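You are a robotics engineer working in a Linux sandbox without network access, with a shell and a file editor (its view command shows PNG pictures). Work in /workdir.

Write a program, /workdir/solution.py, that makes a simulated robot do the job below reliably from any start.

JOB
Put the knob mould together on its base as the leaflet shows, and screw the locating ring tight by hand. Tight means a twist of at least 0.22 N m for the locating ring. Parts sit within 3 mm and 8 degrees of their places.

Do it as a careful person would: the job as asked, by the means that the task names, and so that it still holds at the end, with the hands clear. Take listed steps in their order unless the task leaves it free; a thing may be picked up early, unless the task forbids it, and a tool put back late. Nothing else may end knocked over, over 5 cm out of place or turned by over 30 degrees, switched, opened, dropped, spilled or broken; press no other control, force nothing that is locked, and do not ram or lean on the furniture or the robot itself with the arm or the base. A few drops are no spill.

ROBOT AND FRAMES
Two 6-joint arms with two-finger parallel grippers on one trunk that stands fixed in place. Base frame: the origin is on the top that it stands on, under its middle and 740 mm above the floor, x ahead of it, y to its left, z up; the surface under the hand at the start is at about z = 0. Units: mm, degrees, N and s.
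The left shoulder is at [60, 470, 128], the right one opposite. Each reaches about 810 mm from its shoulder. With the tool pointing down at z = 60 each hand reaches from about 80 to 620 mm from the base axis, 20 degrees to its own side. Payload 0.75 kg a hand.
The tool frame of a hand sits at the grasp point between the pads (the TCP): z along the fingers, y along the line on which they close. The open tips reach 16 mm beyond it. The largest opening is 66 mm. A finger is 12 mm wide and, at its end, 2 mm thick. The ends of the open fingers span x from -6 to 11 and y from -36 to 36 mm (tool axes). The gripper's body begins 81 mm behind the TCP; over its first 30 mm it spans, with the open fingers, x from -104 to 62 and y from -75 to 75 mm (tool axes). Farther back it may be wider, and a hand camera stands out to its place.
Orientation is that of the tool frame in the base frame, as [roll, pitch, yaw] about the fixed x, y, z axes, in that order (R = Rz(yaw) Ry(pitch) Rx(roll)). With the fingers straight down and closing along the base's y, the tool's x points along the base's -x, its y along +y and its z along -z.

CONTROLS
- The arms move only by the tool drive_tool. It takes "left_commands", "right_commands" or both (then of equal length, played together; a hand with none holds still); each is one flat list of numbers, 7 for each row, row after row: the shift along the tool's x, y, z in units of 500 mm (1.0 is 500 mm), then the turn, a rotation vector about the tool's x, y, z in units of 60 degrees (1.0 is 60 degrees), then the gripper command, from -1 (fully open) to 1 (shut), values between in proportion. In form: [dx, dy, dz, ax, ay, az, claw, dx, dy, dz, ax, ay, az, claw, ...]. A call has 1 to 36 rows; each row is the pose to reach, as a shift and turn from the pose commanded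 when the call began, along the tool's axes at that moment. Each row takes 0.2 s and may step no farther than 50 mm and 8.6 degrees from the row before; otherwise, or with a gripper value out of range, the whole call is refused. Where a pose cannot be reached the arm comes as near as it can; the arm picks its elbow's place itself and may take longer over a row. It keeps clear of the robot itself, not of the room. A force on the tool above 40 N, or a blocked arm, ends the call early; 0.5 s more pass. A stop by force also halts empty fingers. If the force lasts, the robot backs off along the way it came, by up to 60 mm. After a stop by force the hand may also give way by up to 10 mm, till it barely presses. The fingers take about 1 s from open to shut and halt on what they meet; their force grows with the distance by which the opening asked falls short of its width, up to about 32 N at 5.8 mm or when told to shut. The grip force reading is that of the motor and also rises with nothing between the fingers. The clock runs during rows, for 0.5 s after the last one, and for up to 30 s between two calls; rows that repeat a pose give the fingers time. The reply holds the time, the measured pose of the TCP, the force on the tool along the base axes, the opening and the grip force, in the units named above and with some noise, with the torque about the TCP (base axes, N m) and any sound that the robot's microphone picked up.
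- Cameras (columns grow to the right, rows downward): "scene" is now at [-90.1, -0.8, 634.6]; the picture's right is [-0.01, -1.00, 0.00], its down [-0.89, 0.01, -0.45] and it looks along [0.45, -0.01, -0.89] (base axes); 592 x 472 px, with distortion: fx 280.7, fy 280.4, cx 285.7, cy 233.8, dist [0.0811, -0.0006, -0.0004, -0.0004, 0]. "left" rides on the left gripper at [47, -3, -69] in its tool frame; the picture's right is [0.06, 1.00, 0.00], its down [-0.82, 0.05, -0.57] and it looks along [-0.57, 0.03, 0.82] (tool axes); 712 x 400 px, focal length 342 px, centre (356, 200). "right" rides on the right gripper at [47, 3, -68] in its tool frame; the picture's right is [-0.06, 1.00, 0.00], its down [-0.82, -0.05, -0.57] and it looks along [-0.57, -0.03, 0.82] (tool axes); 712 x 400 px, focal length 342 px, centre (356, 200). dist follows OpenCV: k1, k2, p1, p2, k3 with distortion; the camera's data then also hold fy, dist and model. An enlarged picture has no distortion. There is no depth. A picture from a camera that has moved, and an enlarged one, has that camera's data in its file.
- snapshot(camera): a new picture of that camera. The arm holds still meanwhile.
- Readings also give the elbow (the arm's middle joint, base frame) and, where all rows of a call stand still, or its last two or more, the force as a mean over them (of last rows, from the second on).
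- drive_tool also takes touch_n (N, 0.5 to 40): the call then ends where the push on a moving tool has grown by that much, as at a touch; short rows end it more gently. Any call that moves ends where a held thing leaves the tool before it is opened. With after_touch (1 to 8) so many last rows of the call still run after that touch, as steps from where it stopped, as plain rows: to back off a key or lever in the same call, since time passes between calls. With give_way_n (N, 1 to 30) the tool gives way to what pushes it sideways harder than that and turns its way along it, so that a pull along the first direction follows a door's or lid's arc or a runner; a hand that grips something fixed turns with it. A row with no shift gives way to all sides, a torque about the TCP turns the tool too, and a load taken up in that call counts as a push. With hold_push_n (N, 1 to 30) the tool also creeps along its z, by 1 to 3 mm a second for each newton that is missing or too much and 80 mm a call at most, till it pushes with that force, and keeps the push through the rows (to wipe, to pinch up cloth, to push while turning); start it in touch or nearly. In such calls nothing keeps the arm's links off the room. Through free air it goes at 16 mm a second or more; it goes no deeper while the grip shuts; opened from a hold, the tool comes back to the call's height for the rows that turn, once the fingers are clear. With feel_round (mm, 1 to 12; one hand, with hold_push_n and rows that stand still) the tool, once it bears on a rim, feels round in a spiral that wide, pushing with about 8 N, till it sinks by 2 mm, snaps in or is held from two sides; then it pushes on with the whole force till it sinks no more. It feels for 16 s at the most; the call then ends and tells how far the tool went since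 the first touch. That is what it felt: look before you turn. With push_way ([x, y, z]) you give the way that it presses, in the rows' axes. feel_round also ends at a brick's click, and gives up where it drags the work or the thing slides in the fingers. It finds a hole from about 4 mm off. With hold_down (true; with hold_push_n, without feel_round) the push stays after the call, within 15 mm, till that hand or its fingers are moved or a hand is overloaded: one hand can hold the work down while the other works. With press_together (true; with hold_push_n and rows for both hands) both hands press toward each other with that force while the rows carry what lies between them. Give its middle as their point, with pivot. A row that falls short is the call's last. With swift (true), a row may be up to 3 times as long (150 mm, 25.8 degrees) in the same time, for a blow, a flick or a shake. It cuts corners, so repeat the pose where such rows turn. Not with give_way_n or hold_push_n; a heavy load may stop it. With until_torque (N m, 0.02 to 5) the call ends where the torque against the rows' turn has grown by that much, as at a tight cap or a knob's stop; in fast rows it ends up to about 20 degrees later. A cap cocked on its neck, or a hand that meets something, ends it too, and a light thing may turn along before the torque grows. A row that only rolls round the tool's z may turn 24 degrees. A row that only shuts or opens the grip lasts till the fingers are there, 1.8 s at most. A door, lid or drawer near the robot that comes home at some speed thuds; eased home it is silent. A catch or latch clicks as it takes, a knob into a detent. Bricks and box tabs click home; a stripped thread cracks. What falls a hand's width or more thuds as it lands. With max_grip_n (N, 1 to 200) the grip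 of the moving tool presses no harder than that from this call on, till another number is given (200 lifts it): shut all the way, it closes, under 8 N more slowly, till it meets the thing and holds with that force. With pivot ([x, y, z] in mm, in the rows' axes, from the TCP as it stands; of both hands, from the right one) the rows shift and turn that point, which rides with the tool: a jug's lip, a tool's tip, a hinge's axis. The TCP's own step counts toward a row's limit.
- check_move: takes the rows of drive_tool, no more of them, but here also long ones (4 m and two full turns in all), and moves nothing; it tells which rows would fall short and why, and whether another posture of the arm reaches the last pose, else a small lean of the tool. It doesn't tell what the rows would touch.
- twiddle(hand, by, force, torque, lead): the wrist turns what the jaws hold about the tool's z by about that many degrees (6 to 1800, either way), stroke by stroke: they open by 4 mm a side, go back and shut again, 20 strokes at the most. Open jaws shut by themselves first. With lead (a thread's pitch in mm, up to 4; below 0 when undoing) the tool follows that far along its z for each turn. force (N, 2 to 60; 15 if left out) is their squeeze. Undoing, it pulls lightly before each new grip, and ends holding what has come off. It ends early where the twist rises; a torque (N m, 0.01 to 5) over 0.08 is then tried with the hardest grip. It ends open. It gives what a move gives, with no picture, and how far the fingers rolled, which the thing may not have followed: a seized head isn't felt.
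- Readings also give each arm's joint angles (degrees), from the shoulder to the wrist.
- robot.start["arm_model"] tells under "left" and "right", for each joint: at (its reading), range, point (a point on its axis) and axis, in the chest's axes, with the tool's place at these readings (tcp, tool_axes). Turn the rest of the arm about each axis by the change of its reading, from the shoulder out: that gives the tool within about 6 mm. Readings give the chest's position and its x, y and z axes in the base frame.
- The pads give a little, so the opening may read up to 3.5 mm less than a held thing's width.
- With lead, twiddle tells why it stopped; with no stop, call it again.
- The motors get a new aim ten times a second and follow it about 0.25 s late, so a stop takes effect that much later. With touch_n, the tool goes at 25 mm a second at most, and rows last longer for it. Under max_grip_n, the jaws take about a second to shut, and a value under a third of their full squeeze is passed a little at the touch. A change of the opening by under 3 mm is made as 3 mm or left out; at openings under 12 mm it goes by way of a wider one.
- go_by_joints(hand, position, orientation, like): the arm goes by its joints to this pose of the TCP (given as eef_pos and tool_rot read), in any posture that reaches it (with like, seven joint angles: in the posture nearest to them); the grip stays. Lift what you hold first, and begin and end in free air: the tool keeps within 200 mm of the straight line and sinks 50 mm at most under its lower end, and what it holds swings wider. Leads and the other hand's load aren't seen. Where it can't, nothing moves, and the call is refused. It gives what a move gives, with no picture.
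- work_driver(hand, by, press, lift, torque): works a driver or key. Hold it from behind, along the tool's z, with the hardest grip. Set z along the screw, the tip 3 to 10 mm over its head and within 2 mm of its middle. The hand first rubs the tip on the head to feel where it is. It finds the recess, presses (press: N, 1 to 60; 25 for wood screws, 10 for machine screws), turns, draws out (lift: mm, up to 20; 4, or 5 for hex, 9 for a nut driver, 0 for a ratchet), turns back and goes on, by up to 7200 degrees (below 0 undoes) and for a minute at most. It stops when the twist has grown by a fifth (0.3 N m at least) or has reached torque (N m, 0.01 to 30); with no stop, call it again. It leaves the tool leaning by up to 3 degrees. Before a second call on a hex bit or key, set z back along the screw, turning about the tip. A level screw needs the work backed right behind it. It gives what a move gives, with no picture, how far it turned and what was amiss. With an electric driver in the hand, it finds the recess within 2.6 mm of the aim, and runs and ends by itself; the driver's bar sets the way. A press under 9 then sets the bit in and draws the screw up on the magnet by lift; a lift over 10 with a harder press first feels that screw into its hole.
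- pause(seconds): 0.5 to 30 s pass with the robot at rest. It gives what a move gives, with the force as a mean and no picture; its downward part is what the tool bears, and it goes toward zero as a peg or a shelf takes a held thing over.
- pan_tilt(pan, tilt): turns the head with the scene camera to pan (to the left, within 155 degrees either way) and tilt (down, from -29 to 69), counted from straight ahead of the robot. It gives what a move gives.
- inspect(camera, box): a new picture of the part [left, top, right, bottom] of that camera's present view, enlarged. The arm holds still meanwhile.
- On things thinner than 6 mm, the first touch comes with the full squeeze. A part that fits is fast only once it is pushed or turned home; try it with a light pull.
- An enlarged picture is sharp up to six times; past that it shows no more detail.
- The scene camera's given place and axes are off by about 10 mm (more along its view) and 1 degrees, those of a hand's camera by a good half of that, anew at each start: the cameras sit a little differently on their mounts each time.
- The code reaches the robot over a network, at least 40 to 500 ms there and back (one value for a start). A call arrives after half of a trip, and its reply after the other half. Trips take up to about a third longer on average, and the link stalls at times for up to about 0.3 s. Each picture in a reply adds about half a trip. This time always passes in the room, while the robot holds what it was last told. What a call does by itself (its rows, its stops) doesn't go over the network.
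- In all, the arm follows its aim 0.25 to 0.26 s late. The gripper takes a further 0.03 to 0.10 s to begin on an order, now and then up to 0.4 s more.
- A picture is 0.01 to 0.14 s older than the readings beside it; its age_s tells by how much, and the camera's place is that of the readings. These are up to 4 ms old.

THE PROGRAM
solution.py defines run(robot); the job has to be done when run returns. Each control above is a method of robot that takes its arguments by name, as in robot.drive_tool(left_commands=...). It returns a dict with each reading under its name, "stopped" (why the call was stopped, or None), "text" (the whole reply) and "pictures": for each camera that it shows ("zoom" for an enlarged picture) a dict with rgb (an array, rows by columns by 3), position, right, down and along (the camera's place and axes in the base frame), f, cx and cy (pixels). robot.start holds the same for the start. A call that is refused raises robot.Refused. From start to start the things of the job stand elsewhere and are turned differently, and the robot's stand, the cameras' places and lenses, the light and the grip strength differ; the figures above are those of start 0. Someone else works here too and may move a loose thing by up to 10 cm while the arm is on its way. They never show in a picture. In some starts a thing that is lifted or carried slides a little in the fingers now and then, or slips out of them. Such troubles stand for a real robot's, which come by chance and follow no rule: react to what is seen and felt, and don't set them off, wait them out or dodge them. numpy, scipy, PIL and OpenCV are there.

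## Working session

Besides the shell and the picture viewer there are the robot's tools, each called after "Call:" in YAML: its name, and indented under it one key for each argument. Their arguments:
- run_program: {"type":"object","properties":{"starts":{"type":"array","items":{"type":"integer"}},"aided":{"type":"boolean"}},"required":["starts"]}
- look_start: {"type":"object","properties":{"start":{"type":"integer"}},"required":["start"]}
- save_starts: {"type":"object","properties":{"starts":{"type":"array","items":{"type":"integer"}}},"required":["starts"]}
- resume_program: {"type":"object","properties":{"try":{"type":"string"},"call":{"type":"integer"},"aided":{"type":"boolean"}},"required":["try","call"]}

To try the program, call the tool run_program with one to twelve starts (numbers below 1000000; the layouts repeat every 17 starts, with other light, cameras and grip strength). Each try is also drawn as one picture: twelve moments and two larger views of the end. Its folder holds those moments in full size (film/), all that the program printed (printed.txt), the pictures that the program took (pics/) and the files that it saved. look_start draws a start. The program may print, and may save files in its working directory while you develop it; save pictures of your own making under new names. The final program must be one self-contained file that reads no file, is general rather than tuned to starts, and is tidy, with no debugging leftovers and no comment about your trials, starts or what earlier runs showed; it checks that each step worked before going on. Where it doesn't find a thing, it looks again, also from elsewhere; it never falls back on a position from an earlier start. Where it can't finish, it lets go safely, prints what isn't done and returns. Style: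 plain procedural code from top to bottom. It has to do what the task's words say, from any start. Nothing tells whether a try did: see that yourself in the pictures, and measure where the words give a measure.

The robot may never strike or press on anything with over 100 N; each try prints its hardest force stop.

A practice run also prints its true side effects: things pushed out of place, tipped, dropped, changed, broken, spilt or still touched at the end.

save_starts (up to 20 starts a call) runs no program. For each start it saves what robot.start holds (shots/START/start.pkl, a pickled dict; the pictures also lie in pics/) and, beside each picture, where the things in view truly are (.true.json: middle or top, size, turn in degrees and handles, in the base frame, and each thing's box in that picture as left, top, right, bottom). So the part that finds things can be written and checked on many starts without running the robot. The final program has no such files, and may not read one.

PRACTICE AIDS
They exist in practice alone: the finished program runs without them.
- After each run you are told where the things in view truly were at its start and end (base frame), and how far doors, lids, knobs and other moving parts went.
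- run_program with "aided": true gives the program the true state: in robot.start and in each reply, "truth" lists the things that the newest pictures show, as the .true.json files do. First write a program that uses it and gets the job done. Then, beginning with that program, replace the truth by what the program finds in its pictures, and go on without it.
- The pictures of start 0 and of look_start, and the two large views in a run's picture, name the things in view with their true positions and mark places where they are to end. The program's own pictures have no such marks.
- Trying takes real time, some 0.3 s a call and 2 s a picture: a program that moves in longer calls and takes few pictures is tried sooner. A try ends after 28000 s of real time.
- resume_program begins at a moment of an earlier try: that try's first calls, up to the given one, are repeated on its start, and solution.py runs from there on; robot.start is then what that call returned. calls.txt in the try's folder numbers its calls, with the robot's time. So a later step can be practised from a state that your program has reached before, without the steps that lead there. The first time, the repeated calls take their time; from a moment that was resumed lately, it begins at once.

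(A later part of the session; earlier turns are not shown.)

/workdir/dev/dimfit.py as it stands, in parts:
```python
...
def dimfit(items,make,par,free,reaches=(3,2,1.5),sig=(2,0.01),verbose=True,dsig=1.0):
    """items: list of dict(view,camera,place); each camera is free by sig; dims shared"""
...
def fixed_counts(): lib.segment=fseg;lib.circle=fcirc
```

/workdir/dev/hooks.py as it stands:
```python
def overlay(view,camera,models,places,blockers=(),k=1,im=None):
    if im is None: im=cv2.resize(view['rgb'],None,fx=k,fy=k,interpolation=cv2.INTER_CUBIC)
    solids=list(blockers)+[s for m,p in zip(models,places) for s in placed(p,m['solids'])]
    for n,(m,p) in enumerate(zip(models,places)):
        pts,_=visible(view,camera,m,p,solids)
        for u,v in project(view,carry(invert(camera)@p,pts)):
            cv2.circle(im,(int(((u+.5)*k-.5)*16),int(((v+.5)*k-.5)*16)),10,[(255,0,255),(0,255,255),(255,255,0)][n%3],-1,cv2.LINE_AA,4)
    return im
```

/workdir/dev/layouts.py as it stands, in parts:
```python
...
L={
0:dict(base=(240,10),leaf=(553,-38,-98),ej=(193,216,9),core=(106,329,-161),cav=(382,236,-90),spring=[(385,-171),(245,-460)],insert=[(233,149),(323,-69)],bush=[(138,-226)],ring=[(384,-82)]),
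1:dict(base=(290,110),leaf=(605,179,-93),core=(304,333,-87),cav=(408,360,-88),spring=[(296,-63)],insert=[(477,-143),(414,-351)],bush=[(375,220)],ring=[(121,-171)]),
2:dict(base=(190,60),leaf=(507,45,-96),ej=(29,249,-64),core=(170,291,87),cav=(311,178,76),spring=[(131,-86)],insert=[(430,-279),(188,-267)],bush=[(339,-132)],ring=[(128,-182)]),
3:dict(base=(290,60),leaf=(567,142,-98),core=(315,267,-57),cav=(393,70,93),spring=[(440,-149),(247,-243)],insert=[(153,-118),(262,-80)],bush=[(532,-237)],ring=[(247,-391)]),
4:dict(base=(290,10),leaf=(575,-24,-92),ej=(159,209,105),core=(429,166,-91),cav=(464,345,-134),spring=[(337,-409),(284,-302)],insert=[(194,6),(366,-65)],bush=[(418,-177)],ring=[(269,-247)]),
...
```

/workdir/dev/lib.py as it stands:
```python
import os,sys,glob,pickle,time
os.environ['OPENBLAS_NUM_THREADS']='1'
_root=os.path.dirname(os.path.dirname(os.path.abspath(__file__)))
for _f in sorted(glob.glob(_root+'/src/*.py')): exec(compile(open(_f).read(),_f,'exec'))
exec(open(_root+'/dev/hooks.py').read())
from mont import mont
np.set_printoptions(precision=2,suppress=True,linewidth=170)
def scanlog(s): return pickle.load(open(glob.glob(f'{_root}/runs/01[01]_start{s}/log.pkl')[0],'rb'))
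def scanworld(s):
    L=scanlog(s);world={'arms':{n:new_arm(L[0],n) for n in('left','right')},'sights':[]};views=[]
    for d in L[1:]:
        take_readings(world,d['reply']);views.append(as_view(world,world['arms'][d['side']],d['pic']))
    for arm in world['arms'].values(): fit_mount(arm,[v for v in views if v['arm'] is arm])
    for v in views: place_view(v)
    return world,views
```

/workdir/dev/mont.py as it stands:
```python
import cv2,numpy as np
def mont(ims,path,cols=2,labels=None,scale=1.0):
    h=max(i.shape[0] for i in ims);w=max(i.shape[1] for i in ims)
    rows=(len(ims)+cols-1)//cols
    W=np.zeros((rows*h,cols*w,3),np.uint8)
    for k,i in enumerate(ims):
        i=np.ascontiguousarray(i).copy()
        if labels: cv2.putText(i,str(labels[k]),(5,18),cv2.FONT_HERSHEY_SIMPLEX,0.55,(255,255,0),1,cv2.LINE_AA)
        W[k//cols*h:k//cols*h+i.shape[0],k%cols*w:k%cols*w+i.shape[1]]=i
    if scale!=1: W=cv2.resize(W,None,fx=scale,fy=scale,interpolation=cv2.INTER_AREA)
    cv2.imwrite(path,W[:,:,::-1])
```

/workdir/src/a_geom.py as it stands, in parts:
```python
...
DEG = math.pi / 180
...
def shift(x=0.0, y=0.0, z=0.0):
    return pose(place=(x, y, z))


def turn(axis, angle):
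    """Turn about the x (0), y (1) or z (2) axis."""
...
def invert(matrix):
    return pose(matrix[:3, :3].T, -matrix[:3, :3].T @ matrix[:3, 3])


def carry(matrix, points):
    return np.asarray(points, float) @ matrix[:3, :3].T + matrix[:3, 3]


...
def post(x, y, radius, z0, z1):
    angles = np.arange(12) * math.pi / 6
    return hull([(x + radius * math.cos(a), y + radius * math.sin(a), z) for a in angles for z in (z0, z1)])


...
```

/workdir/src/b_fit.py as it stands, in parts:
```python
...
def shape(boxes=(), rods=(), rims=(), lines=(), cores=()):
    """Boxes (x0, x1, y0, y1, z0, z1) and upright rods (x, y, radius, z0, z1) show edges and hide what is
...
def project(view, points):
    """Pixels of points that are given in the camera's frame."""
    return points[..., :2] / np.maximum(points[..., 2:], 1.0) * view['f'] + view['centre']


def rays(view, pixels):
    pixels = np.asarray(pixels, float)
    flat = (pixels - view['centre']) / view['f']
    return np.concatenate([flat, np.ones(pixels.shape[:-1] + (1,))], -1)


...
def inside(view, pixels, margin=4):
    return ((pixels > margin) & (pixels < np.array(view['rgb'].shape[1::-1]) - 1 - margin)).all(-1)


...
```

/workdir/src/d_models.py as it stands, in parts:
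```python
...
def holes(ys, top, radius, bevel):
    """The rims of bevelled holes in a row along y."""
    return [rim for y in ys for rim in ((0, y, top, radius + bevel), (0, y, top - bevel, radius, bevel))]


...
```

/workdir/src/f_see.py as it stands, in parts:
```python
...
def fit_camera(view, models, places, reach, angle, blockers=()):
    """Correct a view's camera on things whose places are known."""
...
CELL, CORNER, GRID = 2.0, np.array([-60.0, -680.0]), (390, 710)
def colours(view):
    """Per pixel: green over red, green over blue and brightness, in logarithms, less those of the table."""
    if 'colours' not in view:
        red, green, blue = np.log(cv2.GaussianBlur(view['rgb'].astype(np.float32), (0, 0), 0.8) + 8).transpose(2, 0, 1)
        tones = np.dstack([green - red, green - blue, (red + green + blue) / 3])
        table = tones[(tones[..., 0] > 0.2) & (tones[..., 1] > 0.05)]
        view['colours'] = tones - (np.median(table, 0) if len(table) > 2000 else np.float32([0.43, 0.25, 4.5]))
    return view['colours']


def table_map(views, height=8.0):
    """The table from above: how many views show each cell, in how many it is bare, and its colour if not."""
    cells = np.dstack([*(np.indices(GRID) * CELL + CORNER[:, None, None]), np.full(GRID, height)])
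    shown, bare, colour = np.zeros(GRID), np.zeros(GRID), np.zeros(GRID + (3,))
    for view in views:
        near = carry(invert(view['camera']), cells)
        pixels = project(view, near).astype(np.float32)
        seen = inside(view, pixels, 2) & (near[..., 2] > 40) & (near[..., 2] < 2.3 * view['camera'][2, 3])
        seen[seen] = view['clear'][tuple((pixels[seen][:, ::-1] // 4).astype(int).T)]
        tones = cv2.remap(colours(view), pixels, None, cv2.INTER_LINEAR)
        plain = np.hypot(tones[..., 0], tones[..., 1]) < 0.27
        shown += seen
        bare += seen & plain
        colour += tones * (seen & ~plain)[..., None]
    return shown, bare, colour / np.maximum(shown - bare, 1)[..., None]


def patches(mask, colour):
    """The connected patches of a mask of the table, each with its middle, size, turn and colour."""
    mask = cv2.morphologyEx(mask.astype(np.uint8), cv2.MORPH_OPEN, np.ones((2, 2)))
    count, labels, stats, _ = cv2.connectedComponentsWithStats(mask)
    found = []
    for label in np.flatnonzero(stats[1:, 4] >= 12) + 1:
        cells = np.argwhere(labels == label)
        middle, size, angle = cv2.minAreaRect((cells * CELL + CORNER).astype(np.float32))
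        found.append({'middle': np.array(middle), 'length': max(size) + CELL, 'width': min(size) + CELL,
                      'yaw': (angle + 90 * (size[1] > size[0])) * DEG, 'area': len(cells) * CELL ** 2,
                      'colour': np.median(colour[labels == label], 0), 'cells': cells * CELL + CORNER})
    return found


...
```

View /tmp/m1.png

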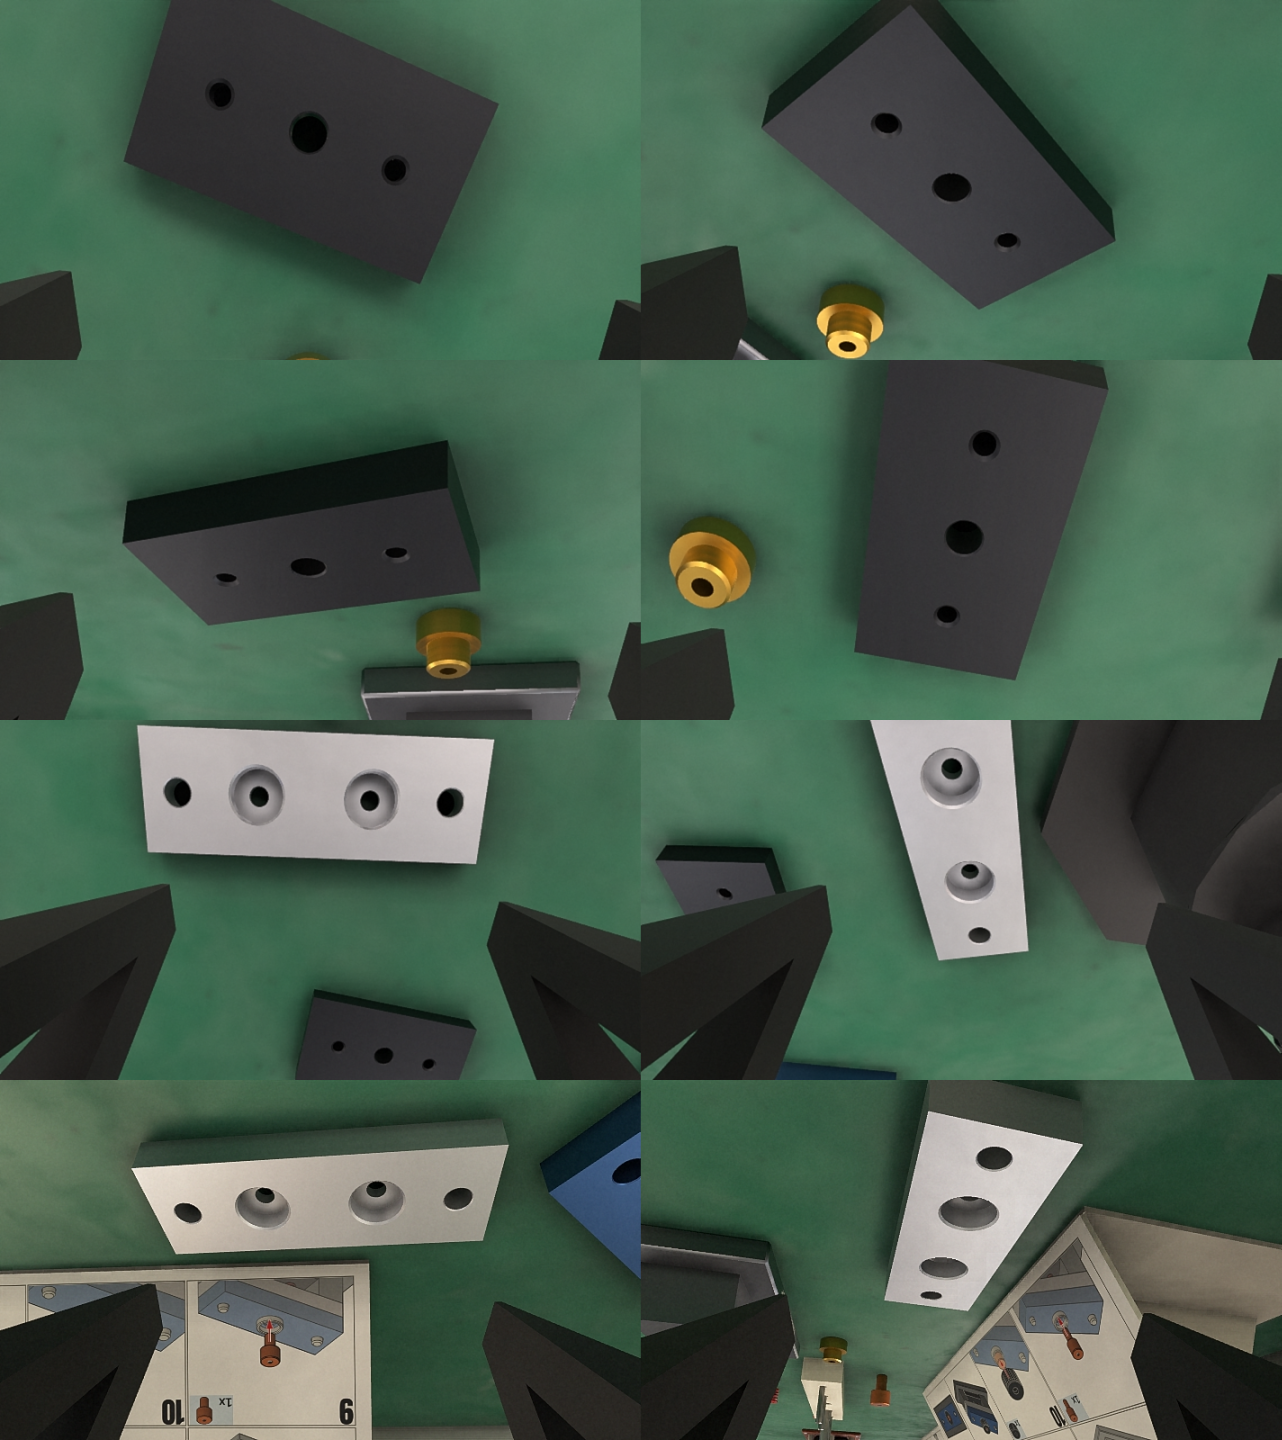

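View /tmp/m2.png

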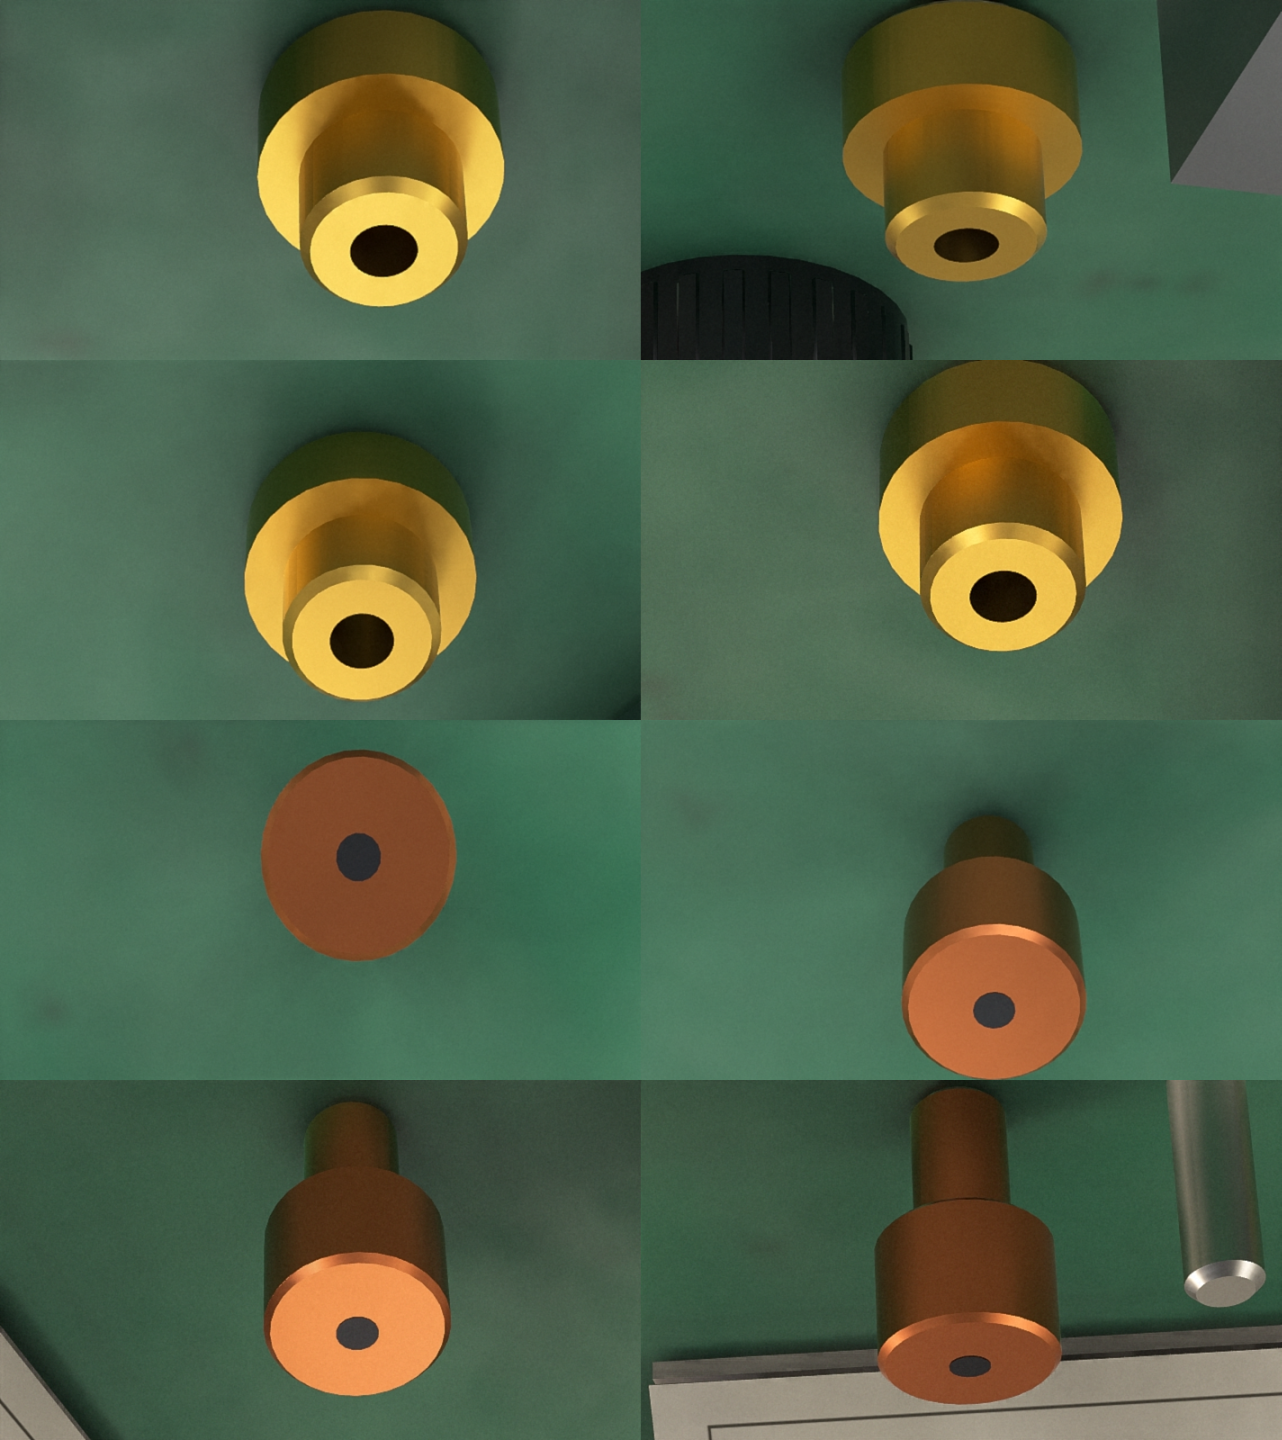

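```bash
cd /workdir && cat > /tmp/a.py <<'E'
import sys;sys.path.insert(0,'dev')
from lib import *
P=pickle.load(open('dev/parts.pkl','rb'))
def pick(names,n,o=0):
    out=[]
    for nm in names: out+=[p[2]['rgb'] for p in P if p[0]==nm][o:o+n]
    return out
mont(pick(['cavity plate','return spring','locating ring','ejector pin','guide pillar'],2,1),'/tmp/m1.png',2,scale=0.8)
E
python /tmp/a.py
```

```text
(no output)
```

View /tmp/m1.png

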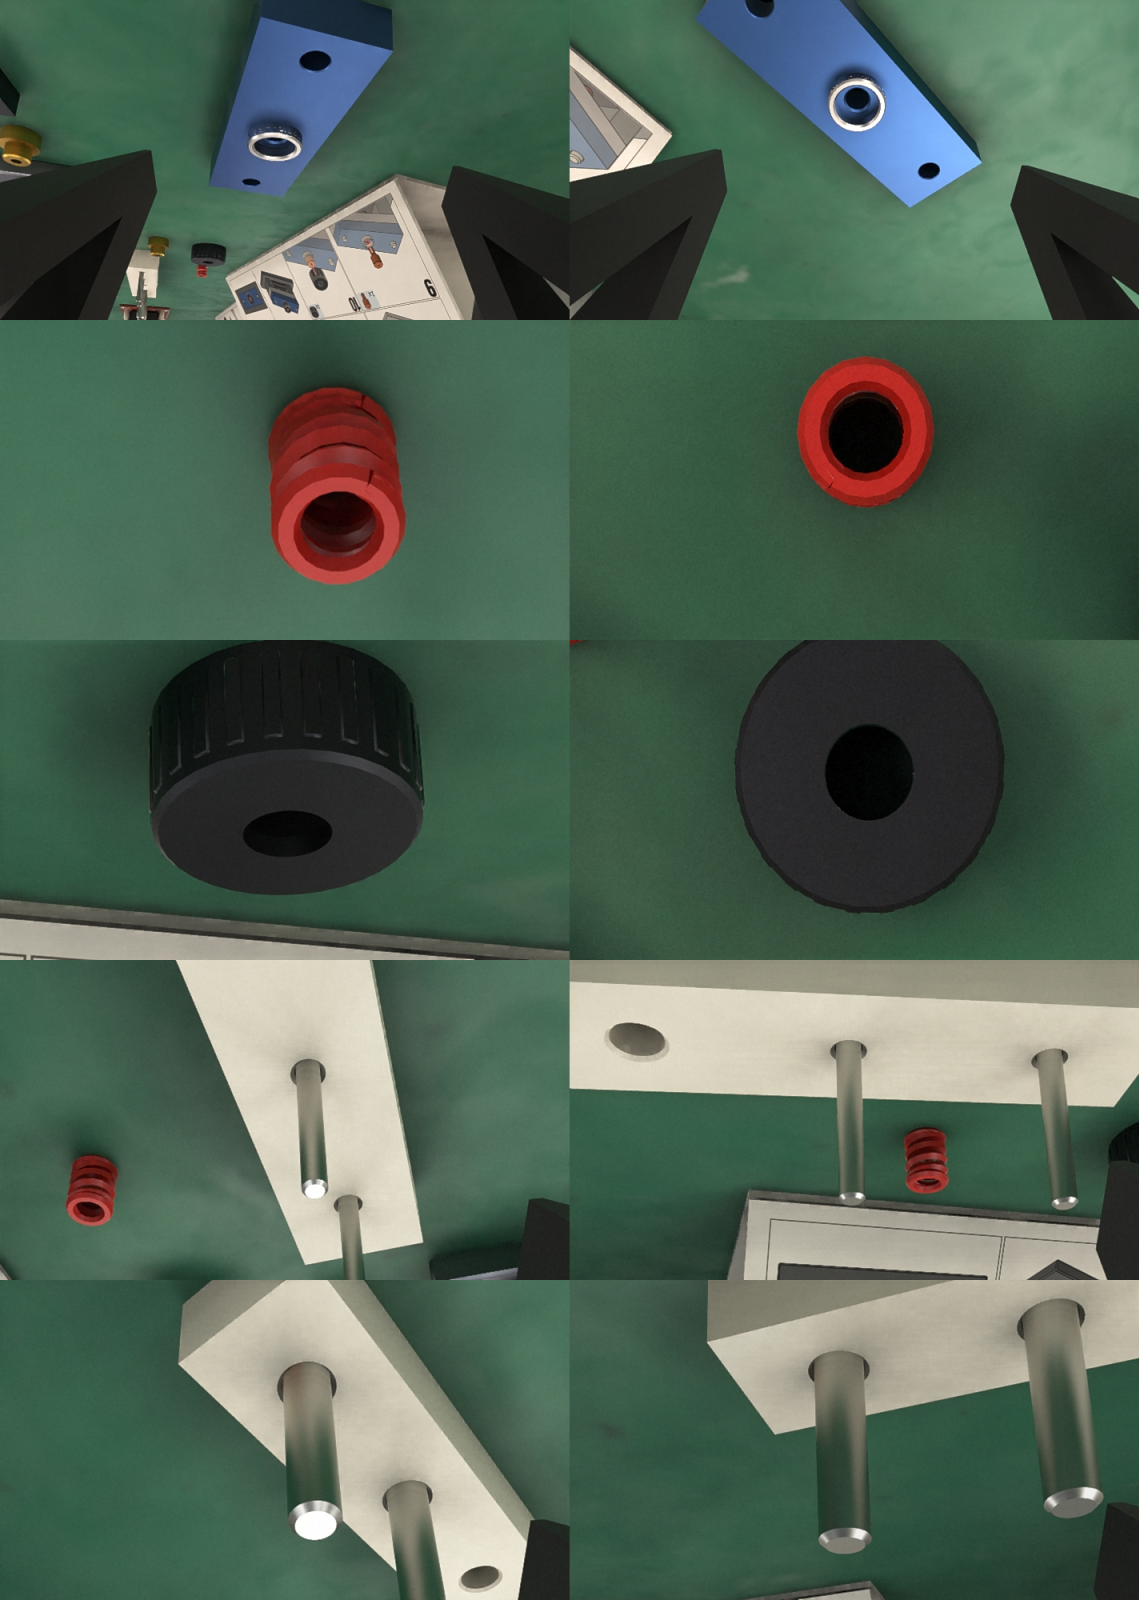

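```bash
cd /workdir && cat > dev/t15.py <<'E'
from dimfit import *
import lib
P=pickle.load(open('dev/parts.pkl','rb'))
def ej(hy=26,hr=3.2,hb=1,cr=5.3,cb=0.3,L=47,W=27,H=14):
    return lib.shape(boxes=[(-W,W,-L,L,0,H)],rims=lib.holes((hy,-hy),H,hr,hb)+[(0,0,H,cr)])
def core(py=64,pr=6.4,hy=26,kr=12.3,kb=1,kd=10,hr=3.4,L=80,W=27,H=18):
    return lib.shape(boxes=[(-W,W,-L,L,0,H)],rims=[(0,y,H,pr) for y in(py,-py)]+lib.holes((hy,-hy),H,kr,kb)+[(0,y,H-kd,hr,kd) for y in(hy,-hy)])
def cav(py=64,pr=6.4,H=18,T=27,cr=15,ci=11.5,L=80,W=27):
    return lib.shape(boxes=[(-W,W,-L,L,0,H)],rods=[(0,0,cr,H,T)],rims=[(0,y,H,pr) for y in(py,-py)]+[(0,0,T,cr-1),(0,0,T,ci)])
def ins(R=12,h=10,r=8,T=20,b=1,hr=3.2):
    return lib.shape(rods=[(0,0,R,0,h),(0,0,r,h,T-b)],rims=[(0,0,0,R),(0,0,h,R),(0,0,T-b,r),(0,0,T,r-b),(0,0,T,hr)])
def bush(R=11,h=19,r=6,T=35,b=1,hr=2.5):
    return lib.shape(rods=[(0,0,r,1,h),(0,0,R,h,T-b)],rims=[(0,0,h,R),(0,0,T-b,R),(0,0,T,R-b),(0,0,T,hr)])
def spring(R=7.5,T=19,b=1,r=4.2,rb=1):
    return lib.shape(rods=[(0,0,R,1,T-b)],rims=[(0,0,1,R),(0,0,T-b,R),(0,0,T,R-b),(0,0,T,r+rb),(0,0,T-rb,r,rb)])
def ring(R=21,T=19,b=1,r=7,Rr=21.2):
    return lib.shape(rods=[(0,0,Rr,1,T-3)],rims=[(0,0,0,R),(0,0,T-b,R),(0,0,T,R-b),(0,0,T,r)])
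jobs={'ejector plate':(ej,'hy hr hb cr H W'),'core plate':(core,'py pr hy kr kb kd hr H W'),'cavity plate':(cav,'py pr H T cr ci W'),'core insert':(ins,'h r T b hr'),'sprue bush':(bush,'h r T b hr'),'return spring':(spring,'T b r rb'),'locating ring':(ring,'T b r Rr')}
import inspect
ims=[]
todo=sys.argv[1:] or jobs
init={}
for name in todo:
    mk,free=jobs[name];m=mk();items=[]
    for n,t,v in P:
        if n!=name: continue
        pl=shift(*t['centre'][:2])@turn(2,(t['yaw']+90)*DEG)
        f=fit_camera(v,[m],[pl],3.5,0.8*DEG)
        if f['support'][0]>0.45: items.append(dict(view=v,camera=f['camera'],place=pl))
    init[name]=items
fixed_counts()
for name,items in init.items():
    mk,free=jobs[name];par={k:p.default for k,p in inspect.signature(mk).parameters.items()}
    print(name,end=' ')
    par=dimfit(items,mk,par,free.split(),reaches=(12,8,5,3,2,1.5) if 'plate' not in name else (5,4,3,2,1.5),sig=(2,0.006))
    for it in items[1:3]: ims.append(overlay(it['view'],it['camera'],[mk(**par)],[it['place']]))
mont(ims,'/tmp/m1.png',2,scale=0.8)
E
cd /workdir && PYTHONPATH=dev python dev/t15.py
```

```text
Traceback (most recent call last):
  File "/workdir/dev/t15.py", line 1, in <module>
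    from dimfit import *
  File "/workdir/dev/dimfit.py", line 1, in <module>
    from lib import *
  File "/workdir/dev/lib.py", line 4, in <module>
    for _f in sorted(glob.glob(_root+'/src/*.py')): exec(compile(open(_f).read(),_f,'exec'))
                                                    ~~~~^^^^^^^^^^^^^^^^^^^^^^^^^^^^^^^^^^^^
  File "/workdir/src/a_geom.py", line 4, in <module>
    import cv2
ModuleNotFoundError: No module named 'cv2'
```

```bash
cd /workdir && echo $PYTHONPATH; python dev/t15.py
```

```text
ejector plate {'hy': 26.99, 'hr': 3.07, 'hb': 1.05, 'cr': 5.13, 'H': 13.93, 'W': 26.99} support 0.92 10
core plate {'py': 63.72, 'pr': 6.06, 'hy': 26.93, 'kr': 12.13, 'kb': 1.03, 'kd': 9.89, 'hr': 4.41, 'H': 17.88, 'W': 27.06} support 0.87 9
cavity plate {'py': 63.88, 'pr': 6.21, 'H': 19.87, 'T': 27.03, 'cr': 15.2, 'ci': 12.2, 'W': 27.03} support 0.91 10
core insert {'h': 9.07, 'r': 8.01, 'T': 19.11, 'b': 1.02, 'hr': 3.2} support 0.96 7
sprue bush {'h': 19.45, 'r': 5.98, 'T': 34.78, 'b': 0.82, 'hr': 2.5} support 0.91 6
return spring {'T': 18.86, 'b': 0.76, 'r': 4.02, 'rb': 1.03} support 0.8 8
locating ring {'T': 19.03, 'b': 1.02, 'r': 6.9, 'Rr': 21.32} support 0.94 8
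```

View /tmp/m1.png

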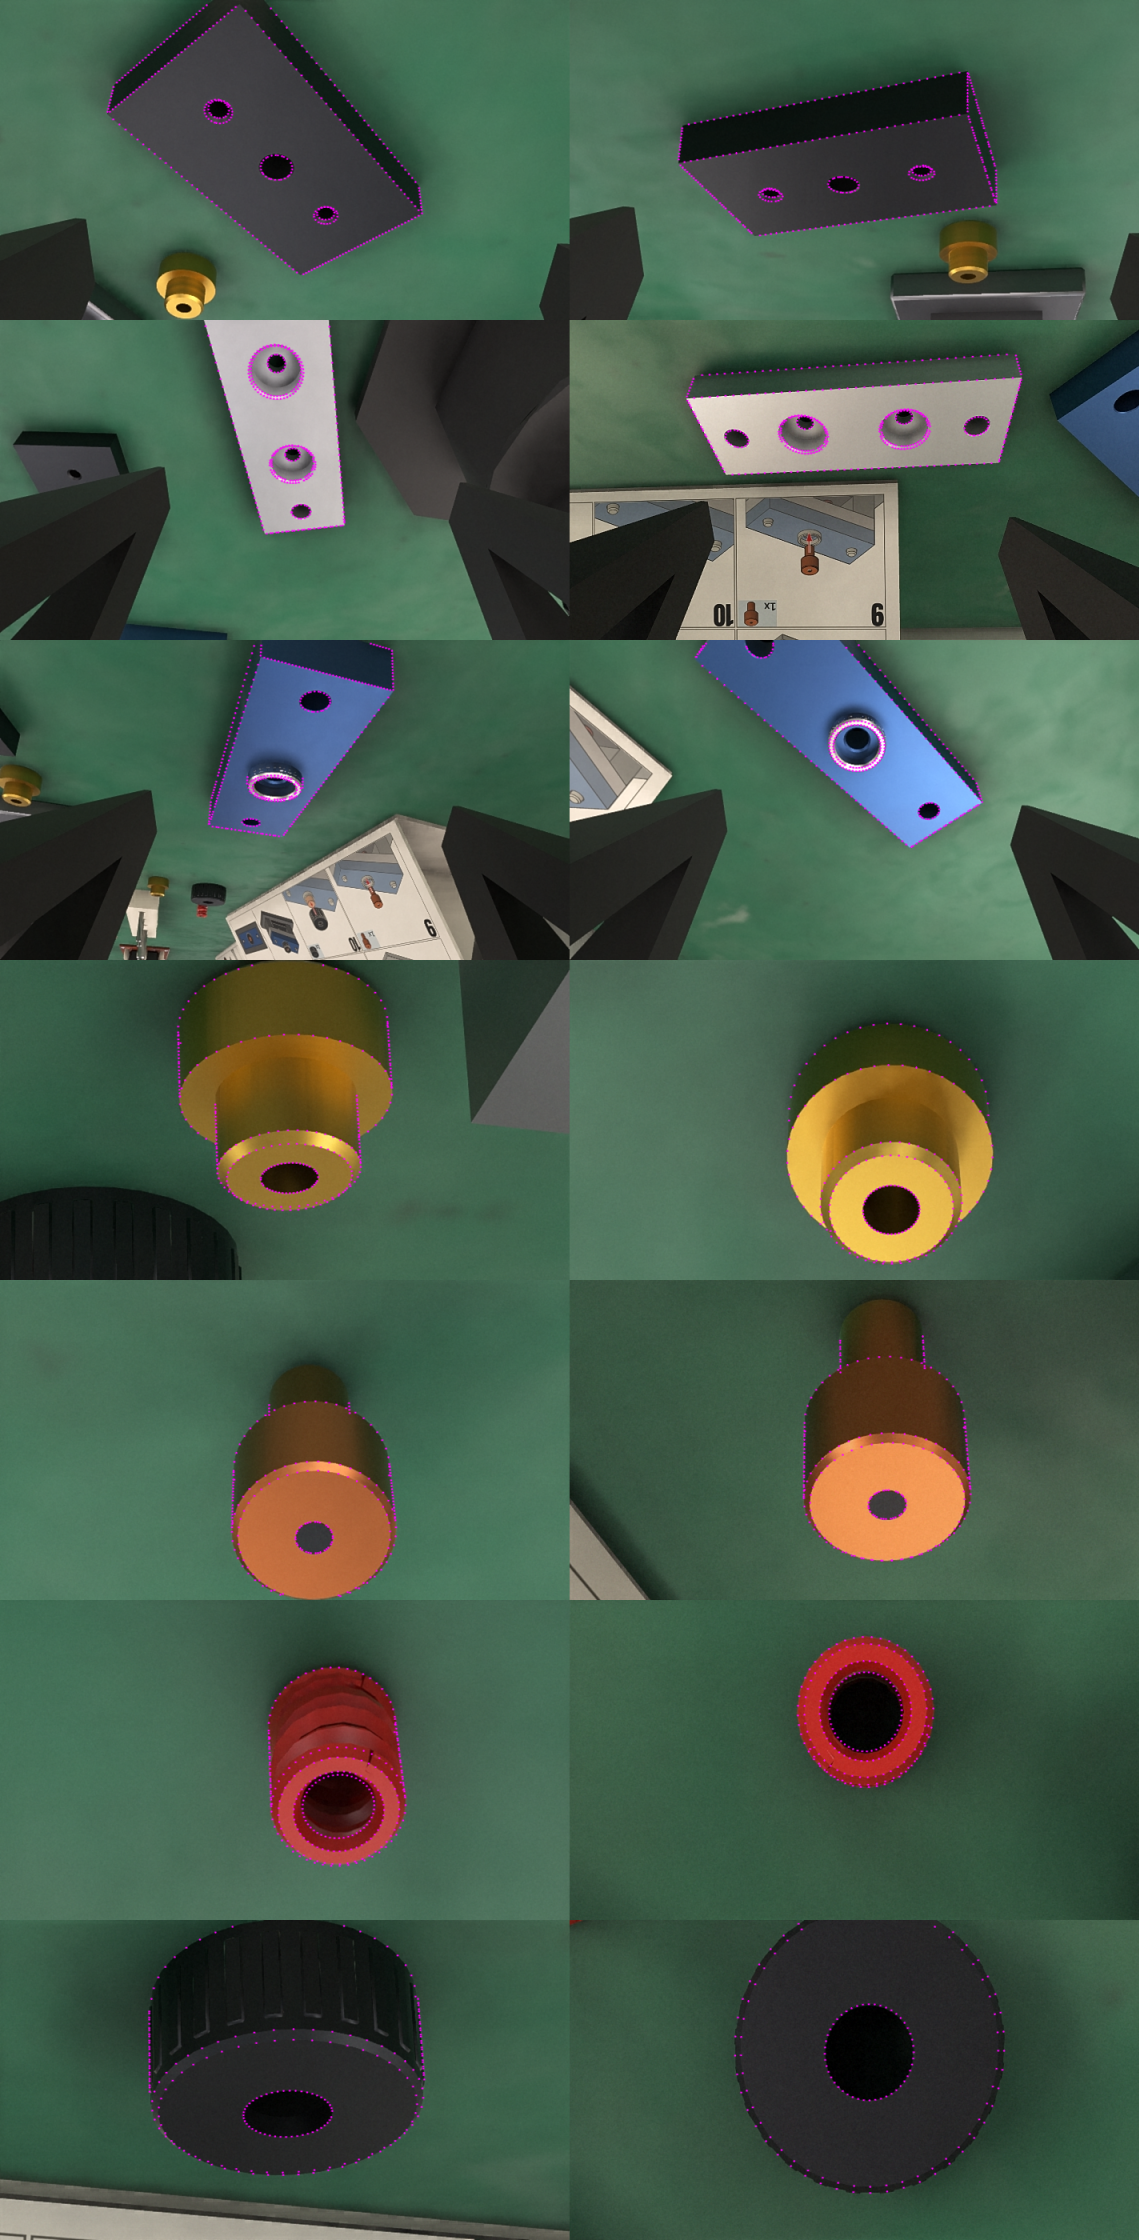

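```bash
cd /workdir && cat > dev/t16.py <<'E'
from dimfit import *
import lib,inspect
P=pickle.load(open('dev/parts.pkl','rb'))
def rack(W=18,L=125,H=24,pr=3.2,pb=1,gr=6.2,gb=1,mr=5,b1=1,b2=1.5):
    rims=lib.holes((100,50),H,pr,pb)+lib.holes((-100,-50),H,gr,gb)+lib.holes((0,),H,mr,1)
    rods=[(0,y,3,H,64-b1) for y in(100,50)]+[(0,y,6,H,70-b2) for y in(-100,-50)]
    rims+=[r for y in(100,50) for r in((0,y,64-b1,3),(0,y,64,3-b1))]+[r for y in(-100,-50) for r in((0,y,70-b2,6),(0,y,70,6-b2))]
    return lib.shape(boxes=[(-W,W,-L,L,0,H)],rods=rods,rims=rims)
items=[];m=rack();ims=[]
for n,t,v in P:
    if n not in('ejector pin','guide pillar'): continue
    bx,by=t['centre'][:2];pl=shift(bx,-255 if 1 else 0)
    f=fit_camera(v,[m],[pl],3.5,0.5*DEG);print(n,t['centre'],f['support'].round(2),end='; ')
    items.append(dict(view=v,camera=f['camera'],place=pl))
fixed_counts()
par={k:p.default for k,p in inspect.signature(rack).parameters.items()}
par=dimfit(items,rack,par,list(par),reaches=(16,12,8,5,3,2,1.5),sig=(2,0.006),dsig=3)
for it in items[0:24:4]: ims.append(overlay(it['view'],it['camera'],[rack(**par)],[it['place']]))
mont(ims,'/tmp/m1.png',2,scale=0.8)
E
python dev/t16.py
```

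```text
ejector pin [305.0, -205.0, 34.0] [0.38]; ejector pin [305.0, -205.0, 34.0] [0.4]; ejector pin [305.0, -205.0, 34.0] [0.52]; ejector pin [305.0, -205.0, 34.0] [0.54]; guide pillar [305.0, -355.0, 37.0] [0.49]; guide pillar [305.0, -355.0, 37.0] [0.54]; guide pillar [305.0, -355.0, 37.0] [0.67]; guide pillar [305.0, -355.0, 37.0] [0.49]; ejector pin [355.0, -205.0, 34.0] [0.44]; ejector pin [355.0, -205.0, 34.0] [0.57]; ejector pin [355.0, -205.0, 34.0] [0.54]; ejector pin [355.0, -205.0, 34.0] [0.51]; guide pillar [355.0, -355.0, 37.0] [0.55]; guide pillar [355.0, -355.0, 37.0] [0.54]; guide pillar [355.0, -355.0, 37.0] [0.68]; guide pillar [355.0, -355.0, 37.0] [0.51]; ejector pin [305.0, -205.0, 34.0] [0.4]; ejector pin [305.0, -205.0, 34.0] [0.52]; ejector pin [305.0, -205.0, 34.0] [0.56]; ejector pin [305.0, -205.0, 34.0] [0.51]; guide pillar [305.0, -355.0, 37.0] [0.55]; guide pillar [305.0, -355.0, 37.0] [0.45]; guide pillar [305.0, -355.0, 37.0] [0.66]; guide pillar [305.0, -355.0, 37.0] [0.48]; {'W': 20.1, 'L': 125.07, 'H': 24.1, 'pr': 4.43, 'pb': -0.02, 'gr': 6.47, 'gb': 0.96, 'mr': 6.34, 'b1': 0.03, 'b2': 1.5} support 0.92 24
```

View /tmp/m1.png

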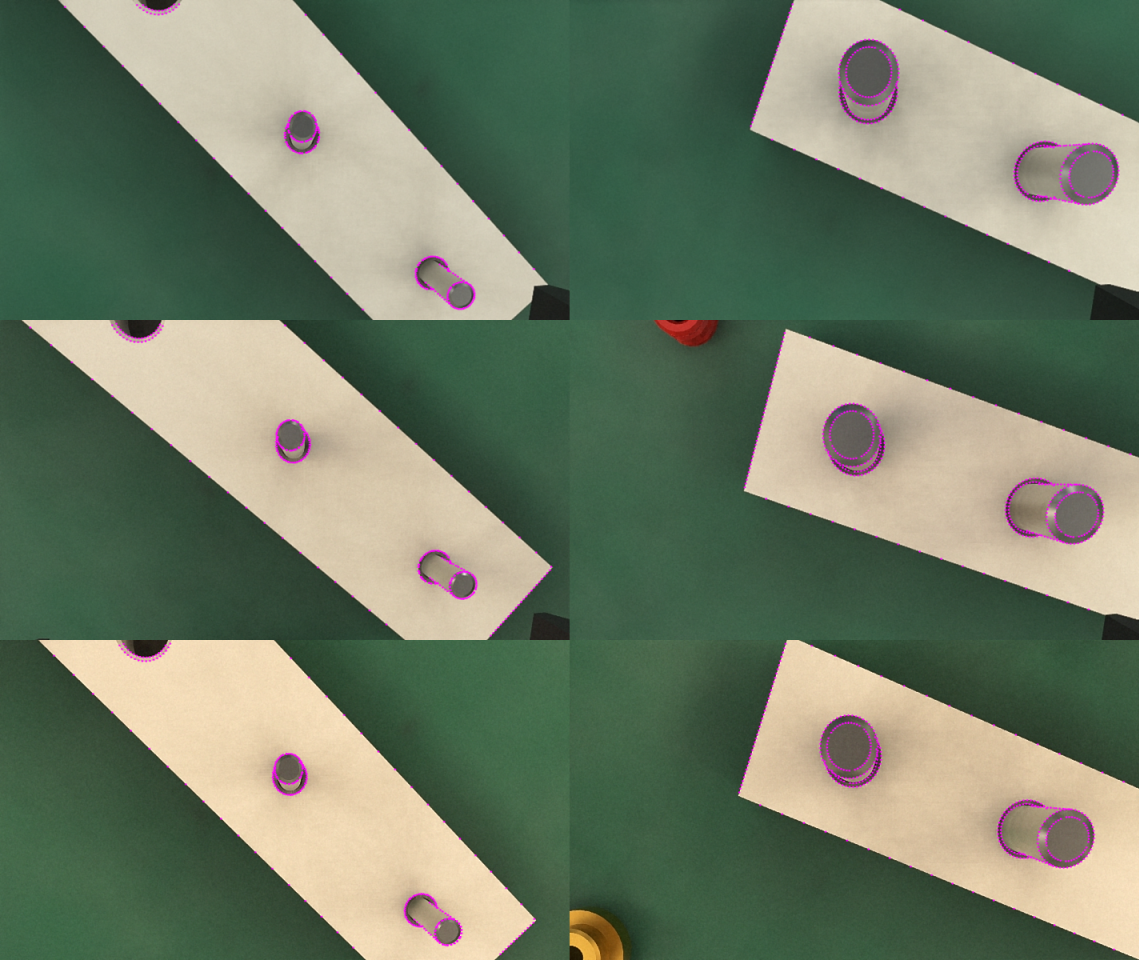

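```bash
cd /workdir
cat >> src/d_models.py <<'E'
RACK = shape(boxes=[(-20, 20, -125, 125, 0, 24)], rims=[(0, 0, 24, 7.4)])


def rod(radius, z0, z1, foot, top):
    """The rod and the rims of a round piece with bevels at its foot and its top."""
    rims = {(0, 0, z0, radius - foot), (0, 0, z0 + foot, radius), (0, 0, z1 - top, radius), (0, 0, z1, radius - top)}
    return (0, 0, radius, z0 + foot, z1 - top), sorted(rims)


def turned_part(pieces, rims=()):
    rods, own = zip(*(rod(*piece) for piece in pieces))
    return shape(rods=rods, rims=sum(own, list(rims)))


# colour: as in colours(), with its spread; size: of the top, at that height; hold: width and height of the grip
PARTS = {
    'ejector plate': {
        'model': shape(boxes=[(-27, 27, -47, 47, 0, 14)], rims=holes((27, -27), 14, 3.1, 1) + [(0, 0, 14, 5.15)]),
        'count': 1, 'colour': (-0.44, -0.25, -0.5), 'spread': (0.2, 0.2, 0.5), 'size': (54, 94, 14), 'hold': (54, 9)},
    'core plate': {
        'model': shape(boxes=[(-27, 27, -80, 80, 0, 18)],
                       rims=holes((27, -27), 18, 12.15, 1) + [(0, 64, 18, 6.15), (0, -64, 18, 6.15)]),
        'count': 1, 'colour': (-0.44, -0.25, 0.8), 'spread': (0.2, 0.2, 0.6), 'size': (54, 160, 18), 'hold': (54, 12)},
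    'cavity plate': {
        'model': shape(boxes=[(-27, 27, -80, 80, 0, 20)], cores=[post(0, 0, 15.5, 20, 26.9)],
                       rims=[(0, 64, 20, 6.15), (0, -64, 20, 6.15), (0, 0, 27, 14.2), (0, 0, 27, 12.2)]),
        'count': 1, 'colour': (-0.06, -0.7, 0.1), 'spread': (0.25, 0.3, 0.9), 'size': (54, 160, 20), 'hold': (54, 13)},
    'ejector pin': {'model': turned_part([(3, 0, 60, 0.8, 0.8)]), 'count': 2, 'size': (6, 6, 60), 'hold': (6, 40)},
    'guide pillar': {'model': turned_part([(6, 0, 66, 1.5, 1.5)]), 'count': 2, 'size': (12, 12, 66), 'hold': (12, 48)},
    'spring': {
        'model': turned_part([(7.5, 0, 19, 0.8, 0.8)], holes([0], 19, 4, 1)),
        'count': 2, 'colour': (-1.3, -0.1, 0.0), 'spread': (0.45, 0.25, 0.9), 'size': (15, 15, 14), 'hold': (15, 13)},
    'core insert': {
        'model': turned_part([(12, 0, 10, 1, 0), (8, 10, 20, 0, 1)], [(0, 0, 20, 3.2)]),
        'count': 2, 'colour': (-0.65, 0.55, 0.3), 'spread': (0.25, 0.3, 0.9), 'size': (22, 22, 12), 'hold': (16, 17)},
    'sprue bush': {
        'model': turned_part([(6, 0, 20, 1, 0), (11, 20, 35, 0, 1)], [(0, 0, 35, 2.5)]),
        'count': 1, 'colour': (-0.95, 0.25, 0.1), 'spread': (0.3, 0.22, 0.9), 'size': (20, 20, 31), 'hold': (22, 33)},
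    'locating ring': {
        'model': turned_part([(21.1, 0, 19, 0, 1.1)], [(0, 0, 19, 7)]),
        'count': 1, 'colour': (-0.42, -0.25, -0.7), 'spread': (0.2, 0.2, 0.5), 'size': (40, 40, 16), 'hold': (42, 12)}}
E
python - <<'E'
import re
p='/workdir/src/f_see.py';s=open(p).read()
a=s.index('def table_map');b=s.index('def patches')
s=s[:a]+'''def from_above(view, image, height):
    """A view's image as it lies on a level plane, and which cells of it the view shows."""
    lens = np.array([[view['f'], 0, view['centre'][0]], [0, view['f'], view['centre'][1]], [0, 0, 1]])
    warp = lens @ invert(view['camera'])[:3] @ np.array([[0, CELL, CORNER[0]], [CELL, 0, CORNER[1]], [0, 0, height], [0, 0, 1]])
    rows, columns = np.indices(view['clear'].shape) * 4 + 2
    steep = rays(view, np.dstack([columns, rows])) @ view['camera'][2, :3] < -0.43
    usable = cv2.resize(np.uint8(view['clear'] & steep), None, fx=4, fy=4)[:image.shape[0], :image.shape[1]]
    flat, shown = (cv2.warpPerspective(np.float32(layer), warp, GRID[::-1], flags=cv2.WARP_INVERSE_MAP | cv2.INTER_LINEAR)
                   for layer in (image, usable))
    return flat, shown > 0.99


def table_map(views, height):
    """The table from above: how many views show each cell, in how many it is bare, and its colour if not."""
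    shown, bare, colour = np.zeros(GRID), np.zeros(GRID), np.zeros(GRID + (3,))
    for view in views:
        tones, seen = from_above(view, colours(view), height)
        plain = np.hypot(tones[..., 0], tones[..., 1]) < 0.27
        shown += seen
        bare += seen & plain
        colour += tones * (seen & ~plain)[..., None]
    return shown, bare, colour / np.maximum(shown - bare, 1)[..., None]


'''+s[b:]
s=s.replace("""        view['colours'] = tones - (np.median(table, 0) if len(table) > 2000 else np.float32([0.43, 0.25, 4.5]))
    return view['colours']""","""        view['colours'] = np.float16(tones - (np.median(table[::7], 0) if len(table) > 2000 else (0.43, 0.25, 4.5)))
    return np.float32(view['colours'])""")
open(p,'w').write(s)
E
cat > /tmp/a.py <<'E'
import sys;sys.path.insert(0,'dev')
from lib import *
from layouts import L
import collections
st=collections.defaultdict(list)
N={'ej':'ejector plate','core':'core plate','cav':'cavity plate','spring':'spring','insert':'core insert','bush':'sprue bush','ring':'locating ring'}
for s in range(17):
    world,views=pickle.load(open(f'/tmp/w{s}.pkl','rb'))
    for k,kind in N.items():
        ps=L[s].get(k,[]);ps=[ps] if isinstance(ps,tuple) else ps
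        w,l,h=PARTS[kind]['size']
        for p in ps:
            for v in views:
                v.pop('colours',None) if s!=v.get('s') else 0;v['s']=s
                c=carry(invert(v['camera']),(p[0],p[1],h));px=project(v,c)
                if not inside(v,px,12) or not v['clear'][int(px[1])//4,int(px[0])//4] or c[2]>2*v['camera'][2,3]: continue
                r=max(2,int(min(w,40)*0.4*v['f']/c[2]));t=colours(v)[int(px[1])-r:int(px[1])+r+1,int(px[0])-r:int(px[0])+r+1].reshape(-1,3)
                t=t[np.hypot(t[:,0],t[:,1])>0.27]
                if len(t)>8: st[kind].append(np.median(t,0))
for k,v in st.items():
    v=np.array(v);print(k,len(v),[np.percentile(v[:,i],[3,25,50,75,97]).round(2) for i in range(3)])
E
python /tmp/a.py
```

```text
ejector plate 26 [array([-0.47, -0.46, -0.45, -0.44, -0.41]), array([-0.29, -0.28, -0.27, -0.26, -0.25]), array([-0.61, -0.54, -0.5 , -0.22, -0.03])]
core plate 56 [array([-0.48, -0.46, -0.44, -0.43, -0.38]), array([-0.27, -0.26, -0.25, -0.23, -0.22]), array([0.66, 0.72, 0.77, 0.87, 1.03])]
cavity plate 54 [array([-0.24, -0.18, -0.14, -0.1 , -0.05]), array([-0.65, -0.61, -0.58, -0.55, -0.49]), array([-0.26, -0.14, -0.04,  0.06,  0.4 ])]
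core insert 123 [array([-0.73, -0.69, -0.67, -0.63, -0.41]), array([0.13, 0.45, 0.52, 0.56, 0.71]), array([-0.36, -0.12,  0.02,  0.13,  0.46])]
locating ring 56 [array([-0.47, -0.44, -0.43, -0.43, -0.41]), array([-0.3 , -0.28, -0.27, -0.26, -0.25]), array([-0.64, -0.54, -0.47, -0.27, -0.04])]
spring 87 [array([-1.58, -1.49, -1.37, -1.1 , -0.59]), array([-0.16, -0.14, -0.13, -0.1 , -0.04]), array([-0.38, -0.26, -0.19, -0.14,  0.09])]
sprue bush 38 [array([-1.  , -0.97, -0.95, -0.9 , -0.7 ]), array([0.12, 0.21, 0.23, 0.25, 0.29]), array([-0.33, -0.12,  0.1 ,  0.28,  0.47])]
```

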